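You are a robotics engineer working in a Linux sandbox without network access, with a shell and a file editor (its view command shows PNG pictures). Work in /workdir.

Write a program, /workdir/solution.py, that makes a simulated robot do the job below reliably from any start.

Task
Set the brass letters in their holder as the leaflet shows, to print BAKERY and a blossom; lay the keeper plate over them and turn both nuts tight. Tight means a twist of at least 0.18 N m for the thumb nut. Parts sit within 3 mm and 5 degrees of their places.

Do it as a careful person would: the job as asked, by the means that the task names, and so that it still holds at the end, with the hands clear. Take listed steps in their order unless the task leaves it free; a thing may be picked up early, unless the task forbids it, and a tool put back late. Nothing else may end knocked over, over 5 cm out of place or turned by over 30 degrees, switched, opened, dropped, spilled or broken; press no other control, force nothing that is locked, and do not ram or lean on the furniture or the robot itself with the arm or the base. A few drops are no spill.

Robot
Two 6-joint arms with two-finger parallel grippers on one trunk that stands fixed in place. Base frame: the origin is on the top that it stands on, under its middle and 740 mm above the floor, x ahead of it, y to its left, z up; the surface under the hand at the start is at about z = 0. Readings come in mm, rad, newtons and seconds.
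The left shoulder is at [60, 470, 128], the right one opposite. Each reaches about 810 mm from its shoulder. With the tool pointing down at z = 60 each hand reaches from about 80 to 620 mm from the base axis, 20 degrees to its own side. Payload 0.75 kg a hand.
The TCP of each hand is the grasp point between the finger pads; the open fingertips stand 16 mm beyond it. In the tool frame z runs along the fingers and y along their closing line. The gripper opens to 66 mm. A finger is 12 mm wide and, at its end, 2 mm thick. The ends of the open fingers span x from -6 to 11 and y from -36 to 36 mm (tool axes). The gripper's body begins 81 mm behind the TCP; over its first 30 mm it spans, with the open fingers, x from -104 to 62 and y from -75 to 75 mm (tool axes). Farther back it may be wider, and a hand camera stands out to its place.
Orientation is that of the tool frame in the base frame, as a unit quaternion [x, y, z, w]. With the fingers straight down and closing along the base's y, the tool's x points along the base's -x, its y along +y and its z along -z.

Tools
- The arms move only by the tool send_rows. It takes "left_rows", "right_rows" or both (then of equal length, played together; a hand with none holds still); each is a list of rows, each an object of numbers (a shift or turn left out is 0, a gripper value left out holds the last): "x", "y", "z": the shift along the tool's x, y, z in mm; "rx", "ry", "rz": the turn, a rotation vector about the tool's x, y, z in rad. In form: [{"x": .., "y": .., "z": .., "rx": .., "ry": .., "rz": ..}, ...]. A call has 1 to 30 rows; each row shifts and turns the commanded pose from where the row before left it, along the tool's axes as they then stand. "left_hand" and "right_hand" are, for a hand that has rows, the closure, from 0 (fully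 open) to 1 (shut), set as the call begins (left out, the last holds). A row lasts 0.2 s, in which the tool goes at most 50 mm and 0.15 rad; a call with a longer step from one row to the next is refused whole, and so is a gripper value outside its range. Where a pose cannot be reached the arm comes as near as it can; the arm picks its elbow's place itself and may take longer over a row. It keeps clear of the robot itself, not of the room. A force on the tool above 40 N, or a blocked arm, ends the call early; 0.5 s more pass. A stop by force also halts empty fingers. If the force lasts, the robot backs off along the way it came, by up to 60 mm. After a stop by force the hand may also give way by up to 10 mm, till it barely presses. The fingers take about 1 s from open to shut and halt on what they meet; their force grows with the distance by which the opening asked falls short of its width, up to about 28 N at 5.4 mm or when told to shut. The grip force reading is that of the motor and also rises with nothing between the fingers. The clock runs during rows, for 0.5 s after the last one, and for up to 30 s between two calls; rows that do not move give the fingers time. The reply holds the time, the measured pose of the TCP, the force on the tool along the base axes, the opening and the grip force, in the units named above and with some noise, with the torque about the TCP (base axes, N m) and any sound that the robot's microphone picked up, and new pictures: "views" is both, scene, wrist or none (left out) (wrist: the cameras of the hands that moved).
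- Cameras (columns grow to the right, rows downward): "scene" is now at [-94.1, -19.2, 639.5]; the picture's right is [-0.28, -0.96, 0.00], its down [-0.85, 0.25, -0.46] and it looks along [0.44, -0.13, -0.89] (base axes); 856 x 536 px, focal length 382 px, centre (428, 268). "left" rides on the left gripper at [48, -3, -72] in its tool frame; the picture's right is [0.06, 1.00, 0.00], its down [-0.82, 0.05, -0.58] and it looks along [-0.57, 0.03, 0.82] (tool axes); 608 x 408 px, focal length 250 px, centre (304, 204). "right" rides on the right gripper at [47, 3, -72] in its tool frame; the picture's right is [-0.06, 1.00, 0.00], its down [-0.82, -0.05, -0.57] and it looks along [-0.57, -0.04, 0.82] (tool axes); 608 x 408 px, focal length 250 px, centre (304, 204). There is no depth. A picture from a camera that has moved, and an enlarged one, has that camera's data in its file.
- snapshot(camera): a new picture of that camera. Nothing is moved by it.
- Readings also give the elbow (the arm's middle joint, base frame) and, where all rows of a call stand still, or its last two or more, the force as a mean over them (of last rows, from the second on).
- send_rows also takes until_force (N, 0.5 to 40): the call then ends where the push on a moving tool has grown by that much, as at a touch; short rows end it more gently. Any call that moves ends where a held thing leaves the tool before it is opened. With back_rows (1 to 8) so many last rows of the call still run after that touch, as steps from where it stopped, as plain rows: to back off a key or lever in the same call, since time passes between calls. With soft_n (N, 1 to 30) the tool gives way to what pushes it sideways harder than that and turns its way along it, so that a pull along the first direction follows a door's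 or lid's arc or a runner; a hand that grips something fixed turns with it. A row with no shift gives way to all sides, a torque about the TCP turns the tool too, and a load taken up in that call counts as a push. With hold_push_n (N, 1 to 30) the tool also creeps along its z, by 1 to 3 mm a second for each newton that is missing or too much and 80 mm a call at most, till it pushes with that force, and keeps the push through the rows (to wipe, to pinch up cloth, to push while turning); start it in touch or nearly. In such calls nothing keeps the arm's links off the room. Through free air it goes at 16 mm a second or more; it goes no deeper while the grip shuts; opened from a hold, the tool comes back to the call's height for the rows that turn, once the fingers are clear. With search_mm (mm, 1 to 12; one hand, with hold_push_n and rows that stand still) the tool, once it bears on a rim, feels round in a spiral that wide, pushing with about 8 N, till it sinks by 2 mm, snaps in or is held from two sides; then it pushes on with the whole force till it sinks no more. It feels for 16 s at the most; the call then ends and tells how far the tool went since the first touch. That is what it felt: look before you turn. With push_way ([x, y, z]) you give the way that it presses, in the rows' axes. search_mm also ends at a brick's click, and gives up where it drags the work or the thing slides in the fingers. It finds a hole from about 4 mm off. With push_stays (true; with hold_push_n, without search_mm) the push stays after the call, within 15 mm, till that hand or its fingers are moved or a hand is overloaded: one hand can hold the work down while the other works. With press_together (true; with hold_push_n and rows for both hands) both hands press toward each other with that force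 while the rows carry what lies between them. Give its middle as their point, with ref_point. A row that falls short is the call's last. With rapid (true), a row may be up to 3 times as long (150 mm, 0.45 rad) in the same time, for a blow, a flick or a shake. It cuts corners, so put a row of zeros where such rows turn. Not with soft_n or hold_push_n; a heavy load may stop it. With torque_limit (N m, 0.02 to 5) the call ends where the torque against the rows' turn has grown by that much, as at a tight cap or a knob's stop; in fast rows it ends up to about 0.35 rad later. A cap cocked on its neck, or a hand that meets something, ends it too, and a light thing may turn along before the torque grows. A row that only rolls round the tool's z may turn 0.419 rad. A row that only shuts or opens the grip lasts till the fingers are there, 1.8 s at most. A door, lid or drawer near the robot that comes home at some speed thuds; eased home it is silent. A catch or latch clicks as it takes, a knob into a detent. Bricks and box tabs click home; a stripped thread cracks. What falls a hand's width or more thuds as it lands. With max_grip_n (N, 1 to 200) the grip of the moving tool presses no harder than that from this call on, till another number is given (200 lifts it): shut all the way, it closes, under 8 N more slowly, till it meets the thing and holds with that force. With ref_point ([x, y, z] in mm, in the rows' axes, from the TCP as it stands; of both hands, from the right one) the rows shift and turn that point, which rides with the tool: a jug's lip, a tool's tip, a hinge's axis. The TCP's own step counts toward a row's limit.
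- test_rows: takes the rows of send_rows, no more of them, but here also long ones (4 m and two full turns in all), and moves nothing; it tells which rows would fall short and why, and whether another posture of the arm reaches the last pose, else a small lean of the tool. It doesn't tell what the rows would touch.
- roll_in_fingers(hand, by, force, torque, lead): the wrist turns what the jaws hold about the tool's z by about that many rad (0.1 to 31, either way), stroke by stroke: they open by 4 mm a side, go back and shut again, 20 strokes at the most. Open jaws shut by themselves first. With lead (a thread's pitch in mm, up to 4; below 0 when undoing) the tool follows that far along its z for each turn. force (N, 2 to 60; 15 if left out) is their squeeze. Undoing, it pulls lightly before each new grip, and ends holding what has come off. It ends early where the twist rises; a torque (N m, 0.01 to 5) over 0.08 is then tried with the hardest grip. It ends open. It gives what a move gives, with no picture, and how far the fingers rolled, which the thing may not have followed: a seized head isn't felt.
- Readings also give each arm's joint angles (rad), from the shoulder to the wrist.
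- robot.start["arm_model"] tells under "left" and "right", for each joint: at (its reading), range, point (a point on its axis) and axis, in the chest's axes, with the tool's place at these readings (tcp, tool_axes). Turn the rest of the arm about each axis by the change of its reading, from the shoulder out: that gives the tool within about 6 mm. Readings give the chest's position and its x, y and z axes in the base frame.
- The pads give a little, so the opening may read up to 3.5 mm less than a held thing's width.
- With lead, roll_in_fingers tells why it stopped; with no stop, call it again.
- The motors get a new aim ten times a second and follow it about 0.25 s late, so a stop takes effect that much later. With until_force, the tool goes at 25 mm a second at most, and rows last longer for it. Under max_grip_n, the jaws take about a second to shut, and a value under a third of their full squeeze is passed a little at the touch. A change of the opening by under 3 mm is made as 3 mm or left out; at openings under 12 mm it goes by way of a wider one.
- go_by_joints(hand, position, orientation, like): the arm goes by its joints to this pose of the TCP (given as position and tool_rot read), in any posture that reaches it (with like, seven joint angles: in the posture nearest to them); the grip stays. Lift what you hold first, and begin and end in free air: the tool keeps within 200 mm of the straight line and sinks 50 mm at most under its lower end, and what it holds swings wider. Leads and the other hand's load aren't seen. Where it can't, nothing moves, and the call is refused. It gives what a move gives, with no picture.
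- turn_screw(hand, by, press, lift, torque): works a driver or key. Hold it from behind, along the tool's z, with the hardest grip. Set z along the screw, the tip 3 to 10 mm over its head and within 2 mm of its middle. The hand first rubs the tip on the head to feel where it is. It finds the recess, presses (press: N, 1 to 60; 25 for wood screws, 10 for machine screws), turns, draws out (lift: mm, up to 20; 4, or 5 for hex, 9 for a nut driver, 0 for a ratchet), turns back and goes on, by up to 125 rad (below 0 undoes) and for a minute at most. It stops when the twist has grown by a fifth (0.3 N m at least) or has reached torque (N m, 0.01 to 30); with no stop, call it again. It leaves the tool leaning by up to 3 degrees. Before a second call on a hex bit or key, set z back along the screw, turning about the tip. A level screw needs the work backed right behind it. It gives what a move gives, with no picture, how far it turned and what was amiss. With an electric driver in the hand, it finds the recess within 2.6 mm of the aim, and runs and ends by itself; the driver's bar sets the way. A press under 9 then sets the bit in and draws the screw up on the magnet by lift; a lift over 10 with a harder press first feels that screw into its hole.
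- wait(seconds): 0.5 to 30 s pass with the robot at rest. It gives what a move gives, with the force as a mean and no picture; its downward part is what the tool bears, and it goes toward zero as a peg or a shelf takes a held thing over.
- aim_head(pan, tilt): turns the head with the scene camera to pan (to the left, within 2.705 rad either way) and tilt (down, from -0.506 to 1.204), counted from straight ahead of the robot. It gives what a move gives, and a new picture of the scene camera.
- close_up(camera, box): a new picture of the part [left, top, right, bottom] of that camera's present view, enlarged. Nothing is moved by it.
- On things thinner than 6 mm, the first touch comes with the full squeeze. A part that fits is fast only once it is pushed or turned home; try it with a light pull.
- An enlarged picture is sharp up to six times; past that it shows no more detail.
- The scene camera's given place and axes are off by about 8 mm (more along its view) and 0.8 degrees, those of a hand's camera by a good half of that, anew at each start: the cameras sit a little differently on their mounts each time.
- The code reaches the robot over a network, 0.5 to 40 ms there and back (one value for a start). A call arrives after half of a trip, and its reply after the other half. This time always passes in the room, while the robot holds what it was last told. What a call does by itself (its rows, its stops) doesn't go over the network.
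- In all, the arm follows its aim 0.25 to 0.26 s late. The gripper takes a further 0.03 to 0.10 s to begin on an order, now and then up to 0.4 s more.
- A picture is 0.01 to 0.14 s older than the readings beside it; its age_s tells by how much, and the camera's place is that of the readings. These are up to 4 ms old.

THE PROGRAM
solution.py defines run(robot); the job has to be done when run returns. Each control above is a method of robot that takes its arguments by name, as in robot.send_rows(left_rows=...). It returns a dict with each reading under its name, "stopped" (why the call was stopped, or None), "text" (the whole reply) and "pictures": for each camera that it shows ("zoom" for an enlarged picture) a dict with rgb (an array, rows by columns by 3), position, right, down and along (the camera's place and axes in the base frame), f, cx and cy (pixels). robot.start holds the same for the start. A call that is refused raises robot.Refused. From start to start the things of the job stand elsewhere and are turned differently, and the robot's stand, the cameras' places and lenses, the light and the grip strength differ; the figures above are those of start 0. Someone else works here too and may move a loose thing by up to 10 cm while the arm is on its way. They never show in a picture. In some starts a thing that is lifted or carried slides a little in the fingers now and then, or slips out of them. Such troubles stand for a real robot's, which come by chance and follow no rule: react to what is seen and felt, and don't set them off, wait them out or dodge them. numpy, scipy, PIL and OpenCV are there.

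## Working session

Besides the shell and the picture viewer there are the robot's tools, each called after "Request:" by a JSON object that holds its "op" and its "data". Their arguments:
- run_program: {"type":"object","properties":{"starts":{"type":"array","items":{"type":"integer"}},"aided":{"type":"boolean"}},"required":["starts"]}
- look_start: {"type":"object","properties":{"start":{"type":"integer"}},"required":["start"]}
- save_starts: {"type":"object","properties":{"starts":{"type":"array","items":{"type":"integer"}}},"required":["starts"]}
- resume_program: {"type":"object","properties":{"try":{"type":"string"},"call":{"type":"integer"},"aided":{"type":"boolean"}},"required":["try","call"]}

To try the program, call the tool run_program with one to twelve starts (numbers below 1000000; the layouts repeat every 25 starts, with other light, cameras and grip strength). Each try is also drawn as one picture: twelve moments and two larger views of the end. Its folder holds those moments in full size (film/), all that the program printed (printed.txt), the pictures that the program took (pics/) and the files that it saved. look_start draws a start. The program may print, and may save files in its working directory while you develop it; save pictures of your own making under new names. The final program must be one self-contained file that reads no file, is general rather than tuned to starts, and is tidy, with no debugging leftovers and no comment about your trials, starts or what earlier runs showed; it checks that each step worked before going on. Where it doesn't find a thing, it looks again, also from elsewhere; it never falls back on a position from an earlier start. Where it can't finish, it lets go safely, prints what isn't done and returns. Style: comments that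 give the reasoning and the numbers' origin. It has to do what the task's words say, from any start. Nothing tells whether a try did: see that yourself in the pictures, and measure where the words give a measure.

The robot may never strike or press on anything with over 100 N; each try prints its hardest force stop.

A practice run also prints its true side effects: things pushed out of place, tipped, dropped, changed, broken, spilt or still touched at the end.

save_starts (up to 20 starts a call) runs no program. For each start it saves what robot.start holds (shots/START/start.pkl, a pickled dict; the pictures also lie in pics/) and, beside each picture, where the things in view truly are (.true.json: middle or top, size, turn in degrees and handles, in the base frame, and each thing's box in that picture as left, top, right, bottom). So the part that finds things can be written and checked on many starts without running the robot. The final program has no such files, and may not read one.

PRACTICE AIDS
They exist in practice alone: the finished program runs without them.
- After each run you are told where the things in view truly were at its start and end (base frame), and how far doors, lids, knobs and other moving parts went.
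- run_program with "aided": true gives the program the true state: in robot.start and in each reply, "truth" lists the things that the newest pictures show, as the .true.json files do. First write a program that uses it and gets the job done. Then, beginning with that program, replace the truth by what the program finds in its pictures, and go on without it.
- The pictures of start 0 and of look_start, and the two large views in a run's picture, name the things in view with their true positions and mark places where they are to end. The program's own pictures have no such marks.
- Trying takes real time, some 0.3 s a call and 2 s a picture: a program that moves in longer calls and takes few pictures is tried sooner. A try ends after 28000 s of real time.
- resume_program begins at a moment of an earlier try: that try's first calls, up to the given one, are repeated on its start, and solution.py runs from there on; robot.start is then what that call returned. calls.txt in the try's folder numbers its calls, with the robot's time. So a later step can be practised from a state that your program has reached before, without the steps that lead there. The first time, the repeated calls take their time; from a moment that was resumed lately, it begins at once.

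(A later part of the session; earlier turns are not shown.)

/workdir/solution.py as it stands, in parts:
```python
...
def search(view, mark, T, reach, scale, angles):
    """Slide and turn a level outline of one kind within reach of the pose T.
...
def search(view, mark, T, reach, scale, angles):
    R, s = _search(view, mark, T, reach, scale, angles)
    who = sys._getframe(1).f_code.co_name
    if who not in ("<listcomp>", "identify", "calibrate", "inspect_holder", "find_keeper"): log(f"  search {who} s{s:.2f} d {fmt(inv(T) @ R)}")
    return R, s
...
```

Request:
{"op": "resume_program", "data": {"try": "079_start155", "call": 321, "aided": true}}

```text
start 155: the program ran to its end; ended at 1348 s after 474 calls; force stops 0; side effects: none; picture: runs/081_start155/film.png
truly, at the start (base frame, mm): letter b block middle [75.0, 175.0, 12.0], turned -163.0 degrees; letter a block middle [0.0, -235.0, 12.0], turned 19.0 degrees; letter k block middle [107.0, 62.0, 12.0], turned 84.0 degrees; letter e block middle [-27.0, 105.0, 12.0], turned -88.0 degrees; letter r block middle [193.0, -278.0, 12.0], turned 33.0 degrees; letter y block middle [172.0, 98.0, 12.0], turned 98.0 degrees; blossom block middle [188.0, -493.0, 12.0], turned -161.0 degrees; keeper plate middle [214.0, -118.0, 17.0], turned -86.0 degrees; thumb nut middle [96.0, 124.0, 5.0], turned 81.0 degrees; thumb nut middle [147.0, -338.0, 5.0], turned -3.0 degrees; leaflet middle [414.0, -66.0, 133.0], turned -80.0 degrees; keeper rest middle [214.0, -118.0, 7.0], turned -86.0 degrees; type holder middle [110.0, -110.0, 20.0], turned -90.0 degrees; letter p block middle [20.0, 80.0, 12.0], turned -86.0 degrees; gold foil reel middle [510.0, -440.0, 50.0], turned 90.0 degrees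; silver foil reel middle [490.0, -520.0, 30.0], turned 90.0 degrees
truly, at the end (base frame, mm): letter b block middle [109.0, -171.0, 26.0], turned -90.0 degrees; letter a block middle [109.0, -152.0, 26.0], turned -90.0 degrees; letter k block middle [109.0, -131.0, 26.0], turned -90.0 degrees; letter e block middle [109.0, -112.0, 26.0], turned -90.0 degrees; letter r block middle [109.0, -93.0, 26.0], turned -90.0 degrees; letter y block middle [109.0, -73.0, 26.0], turned -90.0 degrees; blossom block middle [109.0, -53.0, 26.0], turned -89.0 degrees; keeper plate middle [109.0, -111.0, 24.0], turned -90.0 degrees; thumb nut middle [109.0, -8.0, 32.0], turned 135.0 degrees; thumb nut middle [109.0, -213.0, 32.0], turned -32.0 degrees; silver foil reel middle [490.0, -520.0, 30.0], turned 90.0 degrees; gold foil reel middle [510.0, -440.0, 50.0], turned 90.0 degrees; cake slice blank right side middle [167.0, 643.0, 1.0], turned to -0.0 degrees (shut 90.0, open 0.0); letter f block middle [30.0, -380.0, 12.0], turned -85.0 degrees; leaflet middle [458.0, 700.0, 133.0], turned -90.0 degrees; cake slice blank right ear middle [59.0, 610.0, 1.0], turned to -0.0 degrees (shut 107.0, open 0.0)
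truly, parts that move: cake slice blank right side turns from 90 (shut) to 0 (open) degrees: -0 at the start, -0 to -0 on the way, -0 at the end; cake slice blank right ear turns from 107 (shut) to 0 (open) degrees: -0 at the start, -0 to -0 on the way, -0 at the end
Done.
```

```bash
cd /workdir && ./build.sh && awk 'length>120' solution.py | wc -l && cp solution.py /tmp/clean_082.py && rm -rf src_082 && cp -r src src_082 && python - <<'E'
import ast,re
s=open('solution.py').read()
t=ast.parse(s)
names=set()
for n in ast.walk(t):
    if isinstance(n,(ast.FunctionDef,ast.ClassDef)): names.add(n.name)
for n in t.body:
    if isinstance(n,ast.Assign):
        for x in n.targets:
            for y in ast.walk(x):
                if isinstance(y,ast.Name): names.add(y.id)
for n in sorted(names):
    if len(re.findall(r'\b'+n+r'\b',s))<2: print('unused',n)
attrs=set(re.findall(r'self\.(\w+)',s))
for a in sorted(attrs):
    if len(re.findall(r'\.'+a+r'\b',s))<2 and a not in names: print('attr once',a)
print([l for l in s.split('\n') if re.search(r'print\(|open\(|truth|start \d|trial|earlier run|TODO',l)])
E
cat src/p0_head.py src/p1_geom.py src/p5_arm.py
```

```text
1621 lines
0
['    """Refine the pose T, which may be off by slack mm. spread: how far the truth', '                    return print("Done.")', '                print(f"Trying again: {trouble}.")', '        print("Not done: " + ", ".join(self.undone()))']
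"""Set BAKERY and a blossom in the type holder, lay the keeper on, tighten both nuts.

Between steps both hands are parked and the head camera surveys the table. The
next step is chosen from what it sees, so a part that was moved or lost is simply
fetched again. The arms' readings are millimetres and degrees off, so all fine
work is aimed with the hand's camera, which sees fingers, load and goal at once.
"""
import collections
import contextlib
import itertools

import cv2
import numpy as np
from scipy.spatial.transform import Rotation

# ---------------------------------------------------------------------------
# Poses: 4 x 4 matrices, lengths in mm, angles in rad
# ---------------------------------------------------------------------------

inv, norm = np.linalg.inv, np.linalg.norm
UP = np.array([0.0, 0.0, 1.0])


def pose(p=(0, 0, 0), R=np.eye(3)):
    T = np.eye(4)
    T[:3, :3], T[:3, 3] = R, p
    return T


def shift(x=0.0, y=0.0, z=0.0):
    return pose((x, y, z))


def turn(x=0.0, y=0.0, z=0.0):
    """The pure turn with this rotation vector."""
    return pose(R=cv2.Rodrigues(np.array([x, y, z], float))[0])


def raised(T, by):
    return shift(z=by) @ T


def nudge(step):
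    return shift(*step[:3]) @ turn(*step[3:])


def rotvec(T):
    return Rotation.from_matrix(np.array(T[:3, :3])).as_rotvec()


def carry(T, points):
    return np.asarray(points, float) @ T[:3, :3].T + T[:3, 3]


def heading(T):
    """The turn about the vertical, read off the y axis, which a lean leaves level."""
    return np.arctan2(-T[0, 1], T[1, 1])


def tilt(T):
    return np.arccos(np.clip(T[2, 2], -1, 1))


def wrap(angle):
    return (angle + np.pi) % (2 * np.pi) - np.pi


def blend(A, B, s):
    """The pose at the fraction s of the way from A to B."""
    T = A @ turn(*rotvec(inv(A) @ B) * s)
    T[:3, 3] += (B - A)[:3, 3] * s
    return T


def apart(A, B):
    """The level distance between two poses."""
    return norm((A - B)[:2, 3])


def oblong(a, b, z=0.0):
    """Corners of a rectangle with these half sides, clockwise from above."""
    return np.array([(-a, -b, z), (-a, b, z), (a, b, z), (a, -b, z)], float)


def oval(a, b, z=0.0, n=16):
    t = -np.arange(n) * 2 * np.pi / n
    return np.stack([a * np.cos(t), b * np.sin(t), np.full(n, z)], 1)


# ---------------------------------------------------------------------------
# The arms
# ---------------------------------------------------------------------------

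# Links, as in robot.start["arm_model"].
SHOULDERS = {"left": np.array([60, 470, 128.2]), "right": np.array([60, -470, 128.2])}
UPPER_ARM, FOREARM, HAND = np.array([60.0, 0.0, 300.0]), 300.0, 199.7
STRETCH = 585.0                         # from shoulder to wrist, with the elbow still a little bent
OPEN, TIP = 66.0, 16.0                  # the widest opening; fingertips beyond the TCP
PAD = 4.3                               # the pads' middle along the tool's x
DOWN = turn(x=np.pi)                    # the tool upright, its x along a part's x
CRUISE = 90.0                           # TCP height at which a load clears all on the table

# A finger as its camera sees it, measured from its pad: outline, and a body round it.
FINGER_OUTLINE = np.array([(13.2, 15, -9.5), (8.9, 0.4, 16.3), (-0.2, -0.4, 14.3), (-11.2, 3, -8)])
FINGER = np.array([(x, y, z) for xs, ys, z in (((-0.5, 9), (0, 2), 16), ((-12, 13.2), (0, 15), -9),
                                               ((-25, 20), (4, 40), -45)) for x in xs for y in ys])
# The gripper's body from above: rail, camera and the overhang behind.
BODY_OUTLINE = [(25, 75), (57, 20), (57, -20), (25, -75), (-25, -75), (-104, -12), (-104, 12), (-25, 75)]
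GRIPPER = np.concatenate([edge([(x, y, z) for x, y in BODY_OUTLINE], ANY, 12)[:, 0] for z in (-78, -115)])


def forward(side, q):
    upper, fore = turn(z=q[0]) @ turn(y=q[1]), turn(z=q[0]) @ turn(y=q[1] + q[2])
    wrist = SHOULDERS[side] + carry(upper, UPPER_ARM) + FOREARM * fore[:3, 2]
    return shift(*wrist) @ fore @ turn(z=q[3]) @ turn(y=q[4]) @ turn(z=q[5]) @ shift(z=HAND)


def backward(side, T):
    """The six joint angles for a tool pose, elbow up."""
    wrist = T[:3, 3] - HAND * T[:3, 2] - SHOULDERS[side]
    d, a, b = norm(wrist), norm(UPPER_ARM), FOREARM
    line, waist = np.arccos(wrist[2] / d), np.arctan2(wrist[1], wrist[0])
    upper = line - np.arccos(min(1, (a * a + d * d - b * b) / (2 * a * d))) - np.arctan2(UPPER_ARM[0], UPPER_ARM[2])
    fore = line + np.arccos(min(1, (b * b + d * d - a * a) / (2 * b * d)))
    M = (turn(z=waist) @ turn(y=fore)).T @ T
    return np.array([waist, upper, fore - upper, np.arctan2(M[1, 2], M[0, 2]),
                     np.arccos(M[2, 2]), np.arctan2(M[2, 1], -M[2, 0])])


def leeway(side, T):
    """How far (mm, a rad counting as 60) the arm is from its full stretch and its joints' limits."""
    q = backward(side, T)
    stretch = norm(T[:3, 3] - HAND * T[:3, 2] - SHOULDERS[side])
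    return min(STRETCH - stretch, 60 * min(3.0 - q[2], 1.2 - abs(q[3]), q[4] - 0.35, 2.1 - q[4], 2.9 - abs(q[5])))


def fingers(opening):
    one = FINGER + (0, opening / 2, 0)
    return one, one * (1, -1, 1)


def room(points, boxes):
    """The least distance from the points to the boxes, beyond what each wants left free."""
    return min(norm(np.maximum(np.abs(carry(inv(T), points)) - half, 0), axis=1).min() - free
               for T, half, free in boxes)


class Arm:
    def __init__(self, link, side):
        self.link, self.side = link, side
        self.aim = self.reading()       # the commanded pose
        self.lead = np.zeros(6)         # of the aim over the reading, since the last settle()
        self.leads = []                 # the same for each settle() at this place
        self.errors = []                # where the survey put parts, and how far off the hand found them
        self.bias = np.eye(3)           # from the tool's attitude as read to the true one
        self.eye = View(link.call("snapshot", camera=side)["pictures"][side])
        self.mount = inv(self.aim) @ self.eye.T
        self.load = self.grip = None    # the part in the hand, and its pose in the tool's axes
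        self.source = None              # the tool's pose when it took it
        self.shut = self.calibrated = False

    def reading(self):
        position, quaternion = (self.link.readings[self.side + name] for name in ("_position", "_tool_rot"))
        return pose(position, Rotation.from_quat(quaternion).as_matrix())

    @property
    def tool(self):
        T = self.reading()
        return pose(T[:3, 3], self.bias @ T[:3, :3])

    @property
    def held(self):
        return self.tool @ self.grip

    @property
    def opening(self):
        return self.link.readings[self.side + "_gripper_width"]

    @property
    def lift(self):
        """The force with which the hand pulls upward."""
        return -self.link.readings[self.side + "_ft_force"][2]

    @property
    def elbow(self):
        """The elbow's angle; the arm is straight at 0.2."""
        return self.link.readings[self.side + "_joint angles"][3]

    @property
    def wrist(self):
        """The last joint's roll, clockwise. The left arm's readings are mirrored."""
        return self.link.readings[self.side + "_joint angles"][6] * (1 if self.side == "right" else -1)

    def expected(self, T):
        """Where this hand will find what the survey puts at T: as far off as it last was there, else as usual."""
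        errors = [error for place, error in self.errors if apart(place, T) < 10][-1:]
        return shift(*np.median(errors or [error for _, error in self.errors] or [(0, 0, 0)], 0)) @ T

    def aim_for(self, T):
        return pose(T[:3, 3] + self.lead[:3], turn(*self.lead[3:])[:3, :3] @ self.bias.T @ T[:3, :3])

    def rows(self, aims, stride, sweep=0.14):
        rows, last = [], self.aim
        for aim in aims:
            n = int(max(norm((aim - last)[:3, 3]) / stride, norm(rotvec(inv(last) @ aim)) / sweep)) + 1
            for k in range(n):
                step = inv(blend(last, aim, k / n)) @ blend(last, aim, (k + 1) / n)
                rows.append(dict(zip(("x", "y", "z", "rx", "ry", "rz"), map(float, (*step[:3, 3], *rotvec(step))))))
            last = aim
        return rows

    def send(self, rows, **options):
        """Play the rows; True if the torque limit ended them. Any other early end is trouble."""
        for k in range(0, len(rows), 30):
            reply = self.link.call("send_rows", **{self.side + "_rows": rows[k:k + 30]}, **options)
            if reply["stopped"]:
                self.aim = self.reading()
                if "torque grew" in reply["stopped"]:
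                    return True
                if "left the tool" in reply["stopped"]:
                    self.load = None
                raise Trouble(f"the {self.side} arm {reply['stopped'].split(';')[0]}")
            if "out of reach" in reply["text"]:
                self.aim = self.reading()
                raise Shortfall(f"the {self.side} arm can't reach there")
        return False

    def command(self, aims, stride, **options):
        self.send(self.rows(aims, stride), **options)
        self.aim = aims[-1]

    def move(self, path, stride=30):
        self.command([self.aim_for(T) for T in path], stride)

    def outward(self, near, far):
        """The shift that brings the tool between these distances from its shoulder."""
        out = self.tool[:2, 3] - SHOULDERS[self.side][:2]
        return out * (np.clip(norm(out), near, far) / norm(out) - 1)

    def aloft(self, T):
        """T for a hand that hovers. The robot lets it come within 110 mm of the shoulder's axis at the
        table, but only 125 mm higher up; so there it keeps back, the way that runs along its pads."""
        along, out = np.cross(T[:3, 1], UP), T[:2, 3] - SHOULDERS[self.side][:2]
        return shift(*along * np.sign(along[:2] @ out) * np.clip(155 - norm(out), 0, 14)) @ T

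    def bend(self):
        """The arm may start at full stretch. Drawn in from there, its elbow can run the wrong way into
        its stop; but it shares in a turn of the tool about the wrist, and that starts it the right way."""
        def tip(angle, pull):
            wrist = carry(self.aim, (0, 0, -HAND))
            out = (wrist - SHOULDERS[self.side]) / norm(wrist - SHOULDERS[self.side])
            about = shift(*wrist) @ turn(*angle * np.cross(UP, out)) @ shift(*-wrist)
            self.command([shift(*-pull * out) @ about @ self.aim], 48)

        if self.elbow < 0.15:
            with contextlib.suppress(Shortfall):
                tip(-0.135, -30)        # out of reach, so that it ends straight
        if self.elbow < 0.45:
            tip(0.135, 12)
        if self.elbow < 0.45:
            raise Trouble(f"the {self.side} elbow doesn't bend")

    def fly(self, path, stride=30):
        """Move through free air. If that falls short, ease the joints so that the next move can begin."""
        try:
            self.move(path, stride)
        except Shortfall:
            self.roll(np.clip(self.wrist, -2.3, 2.3) - self.wrist, 0.3)
            T = self.tool
            easy = shift(*T[:2, 3] + self.outward(220, 480), max(T[2, 3], CRUISE))
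            self.move([easy @ turn(z=heading(T @ DOWN)) @ DOWN], 15)
            raise

    def rise(self, by):
        """Straight up; but beside the shoulder, which is wider higher up, a little outward too."""
        self.fly([shift(*np.clip(self.outward(170, np.inf), -12, 12), by) @ self.tool], 15)

    def draw_up(self, by):
        """Lift off something narrow. Shoulder, elbow and wrist reverse, so each is first given twice
        its friction; else they start one by one and swing the tool 5 mm toward the shoulder."""
        start = forward(self.side, backward(self.side, self.aim) + (0, -0.02, -0.022, 0, 0.017, 0))
        self.command([start, raised(start, by)], 6)

    def settle(self, T):
        """Come to T so that it repeats to half a millimetre. Friction leaves each joint
        up to 0.011 rad short of its aim, so all six back off and come in from one side."""
        if self.leads:
            self.lead = np.mean(self.leads[-4:], 0)
        aim = self.aim_for(T)
        q = backward(self.side, aim)
        back = backward(self.side, raised(aim, 18)) - q
        # The waist swings away from the mast, and the forearm's roll undoes most of that.
        away = np.sign(np.cross(aim[:3, 3] - SHOULDERS[self.side], aim[:3, 3])[2])
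        back[[0, 1, 3, 5]] = 0.018 * away, min(back[1], -0.032), -0.035 * away, 0.04
        self.command([forward(self.side, q + back * s) for s in (1, 1, 0.6, 0.3, 0.1, 0, 0)], 20)
        now = self.reading()
        self.lead = np.r_[(self.aim - now)[:3, 3], rotvec(self.aim @ inv(now))]
        self.leads.append(self.lead)

    def set_opening(self, opening):
        self.shut = opening == 0
        self.command([self.aim] * 6, 1, **{self.side + "_hand": float(np.clip(1 - opening / OPEN, 0, 1))})

    def roll(self, angle, step, torque=None, about=0.0):
        """Turn clockwise about the tool's z, or a parallel at x = about; True if this torque (N m) ended it."""
        n = int(abs(angle) / step) + 1
        options = {"torque_limit": torque} if torque else {}
        options.update({"ref_point": [about, 0.0, 0.0]} if about else {})
        stopped = self.send([{"rz": float(angle / n)}] * n, **options)
        if not stopped:
            self.aim = self.aim @ shift(about) @ turn(z=angle) @ shift(-about)
        return stopped

    def look(self, point, zoom):
        self.eye.T = self.tool @ self.mount
        return self.link.close_up(self.side, self.eye, point, zoom)

    def hidden(self, view, load=True):
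        """Mask of what the fingers and their load hide."""
        bodies = [carry(self.tool, finger) for finger in fingers(self.opening)]
        if load and self.load is not None:
            bodies += [carry(self.held, body) for body in self.load.solids]
        return view.cover(bodies)

    def level(self, T, facing=None):
        """T is truly level and, if given, has this heading: the rest is the error of the tool's reading."""
        fix = turn(z=0 if facing is None else wrap(facing - heading(T))) @ turn(*np.cross(T[:3, 2], UP))
        self.bias = fix[:3, :3] @ self.bias
        tcp = shift(*self.tool[:3, 3])
        return tcp @ fix @ inv(tcp) @ T

    def calibrate(self):
        """The camera sits some 3 mm off its given place, and 6 mm along its view: find it from the open fingers."""
        self.set_opening(OPEN)
        view = self.look(carry(self.tool, (4, 0, 10)), 2.1)
        one = FINGER_OUTLINE + (0, self.opening / 2, 0)
        edges = np.concatenate([edge(line, DARK, step, (0, 0, 0), closed=False)
                                for k, step in enumerate((1, 0.4, 1))
                                for line in (one[k:k + 2][::-1], one[k:k + 2] * (1, -1, 1))])
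        # Fitted in the camera's own axes, from guesses that cover three times its usual error.
        edges, spread = placed(inv(self.mount), edges), [4, 4, 8, 0.008, 0.008, 0.008]
        offsets = itertools.product(range(-9, 10, 3), range(-9, 10, 3), range(-20, 21, 5))
        T, quality = best_fit(view, edges, [view.T @ shift(*at) for at in offsets], spread, 1.5, prior=view.T)
        if quality > 0.6:
            self.mount, self.calibrated = self.mount @ inv(T) @ view.T, True

    def route(self, goal, leaflet):
        """The way to the goal: up, out into the open, round the mast, in and down."""
        def clear(T):
            p = T[:3, 3].copy()
            p[2] = max(p[2], CRUISE)
            # The gripper's body, 100 mm behind the TCP, sweeps 106 mm; the leaflet is 55 mm back at its height.
            x, y, _ = carry(inv(leaflet), [p, p - 100 * T[:3, 2]]).T
            p -= leaflet[:3, 1] * max(0, *np.minimum(y + 80, 340 - np.abs(x)))
            for _ in range(10):
                for centre, radius in ((SHOULDERS[self.side][:2], 210), (np.zeros(2), 165)):
                    p[:2] = centre + (p[:2] - centre) * max(1, radius / norm(p[:2] - centre))
                wrist = p - HAND * T[:3, 2] - SHOULDERS[self.side]
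                p[:2] -= wrist[:2] * max(0, 1 - np.sqrt((STRETCH - 10) ** 2 - wrist[2] ** 2) / norm(wrist[:2]))
            return pose(p, T[:3, :3])

        def facing(T):
            return turn(z=np.arctan2(*(T[:2, 3] - SHOULDERS[self.side][:2])[::-1]))

        start = self.tool
        a, b = clear(start), clear(goal)
        # The wrist can't roll through its stop, where the tool's x faces away from the shoulder.
        rolls = [np.pi - wrist + wrap(heading(T @ DOWN) - heading(facing(T)) + wrist - np.pi)
                 for T, wrist in ((a, self.wrist), (b, backward(self.side, goal)[5]))]
        leans = [turn(z=-heading(T @ DOWN)) @ pose(R=T[:3, :3]) for T in (a, b)]
        middle = []
        for s in np.linspace(0, 1, 2 + int(max(apart(a, b) / 40, abs(rolls[1] - rolls[0]) / 0.14))):
            at = shift(*(a + (b - a) * s)[:3, 3])
            middle.append(clear(at @ facing(at) @ turn(z=rolls[0] + (rolls[1] - rolls[0]) * s) @ blend(*leans, s)))
        up, down = (self.aloft(raised(T, max(CRUISE - T[2, 3], 0))) for T in (start, goal))
        return [up, *middle, down, goal]

    def reaches(self, goal, leaflet, play):
        """Ask the robot, which guards its own body, about the way there and play mm round its last part."""
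        over = self.aloft(raised(goal, max(60 - goal[2, 3], 0)))
        path = self.route(over, leaflet)
        path = path[1:-3:len(path) // 16 + 1] + path[-3:]
        path += [shift(x * play, y * play, -play / 2) @ T @ turn(z=(x + y) * play / 140)
                 for T in (over, goal) for x, y in ((1, 0), (0, 1), (-1, 0), (0, -1))]
        rows = self.rows([self.aim_for(T) for T in path], 4000, np.pi)
        return "fall short" not in self.link.call("test_rows", **{self.side + "_rows": rows})["text"]
```

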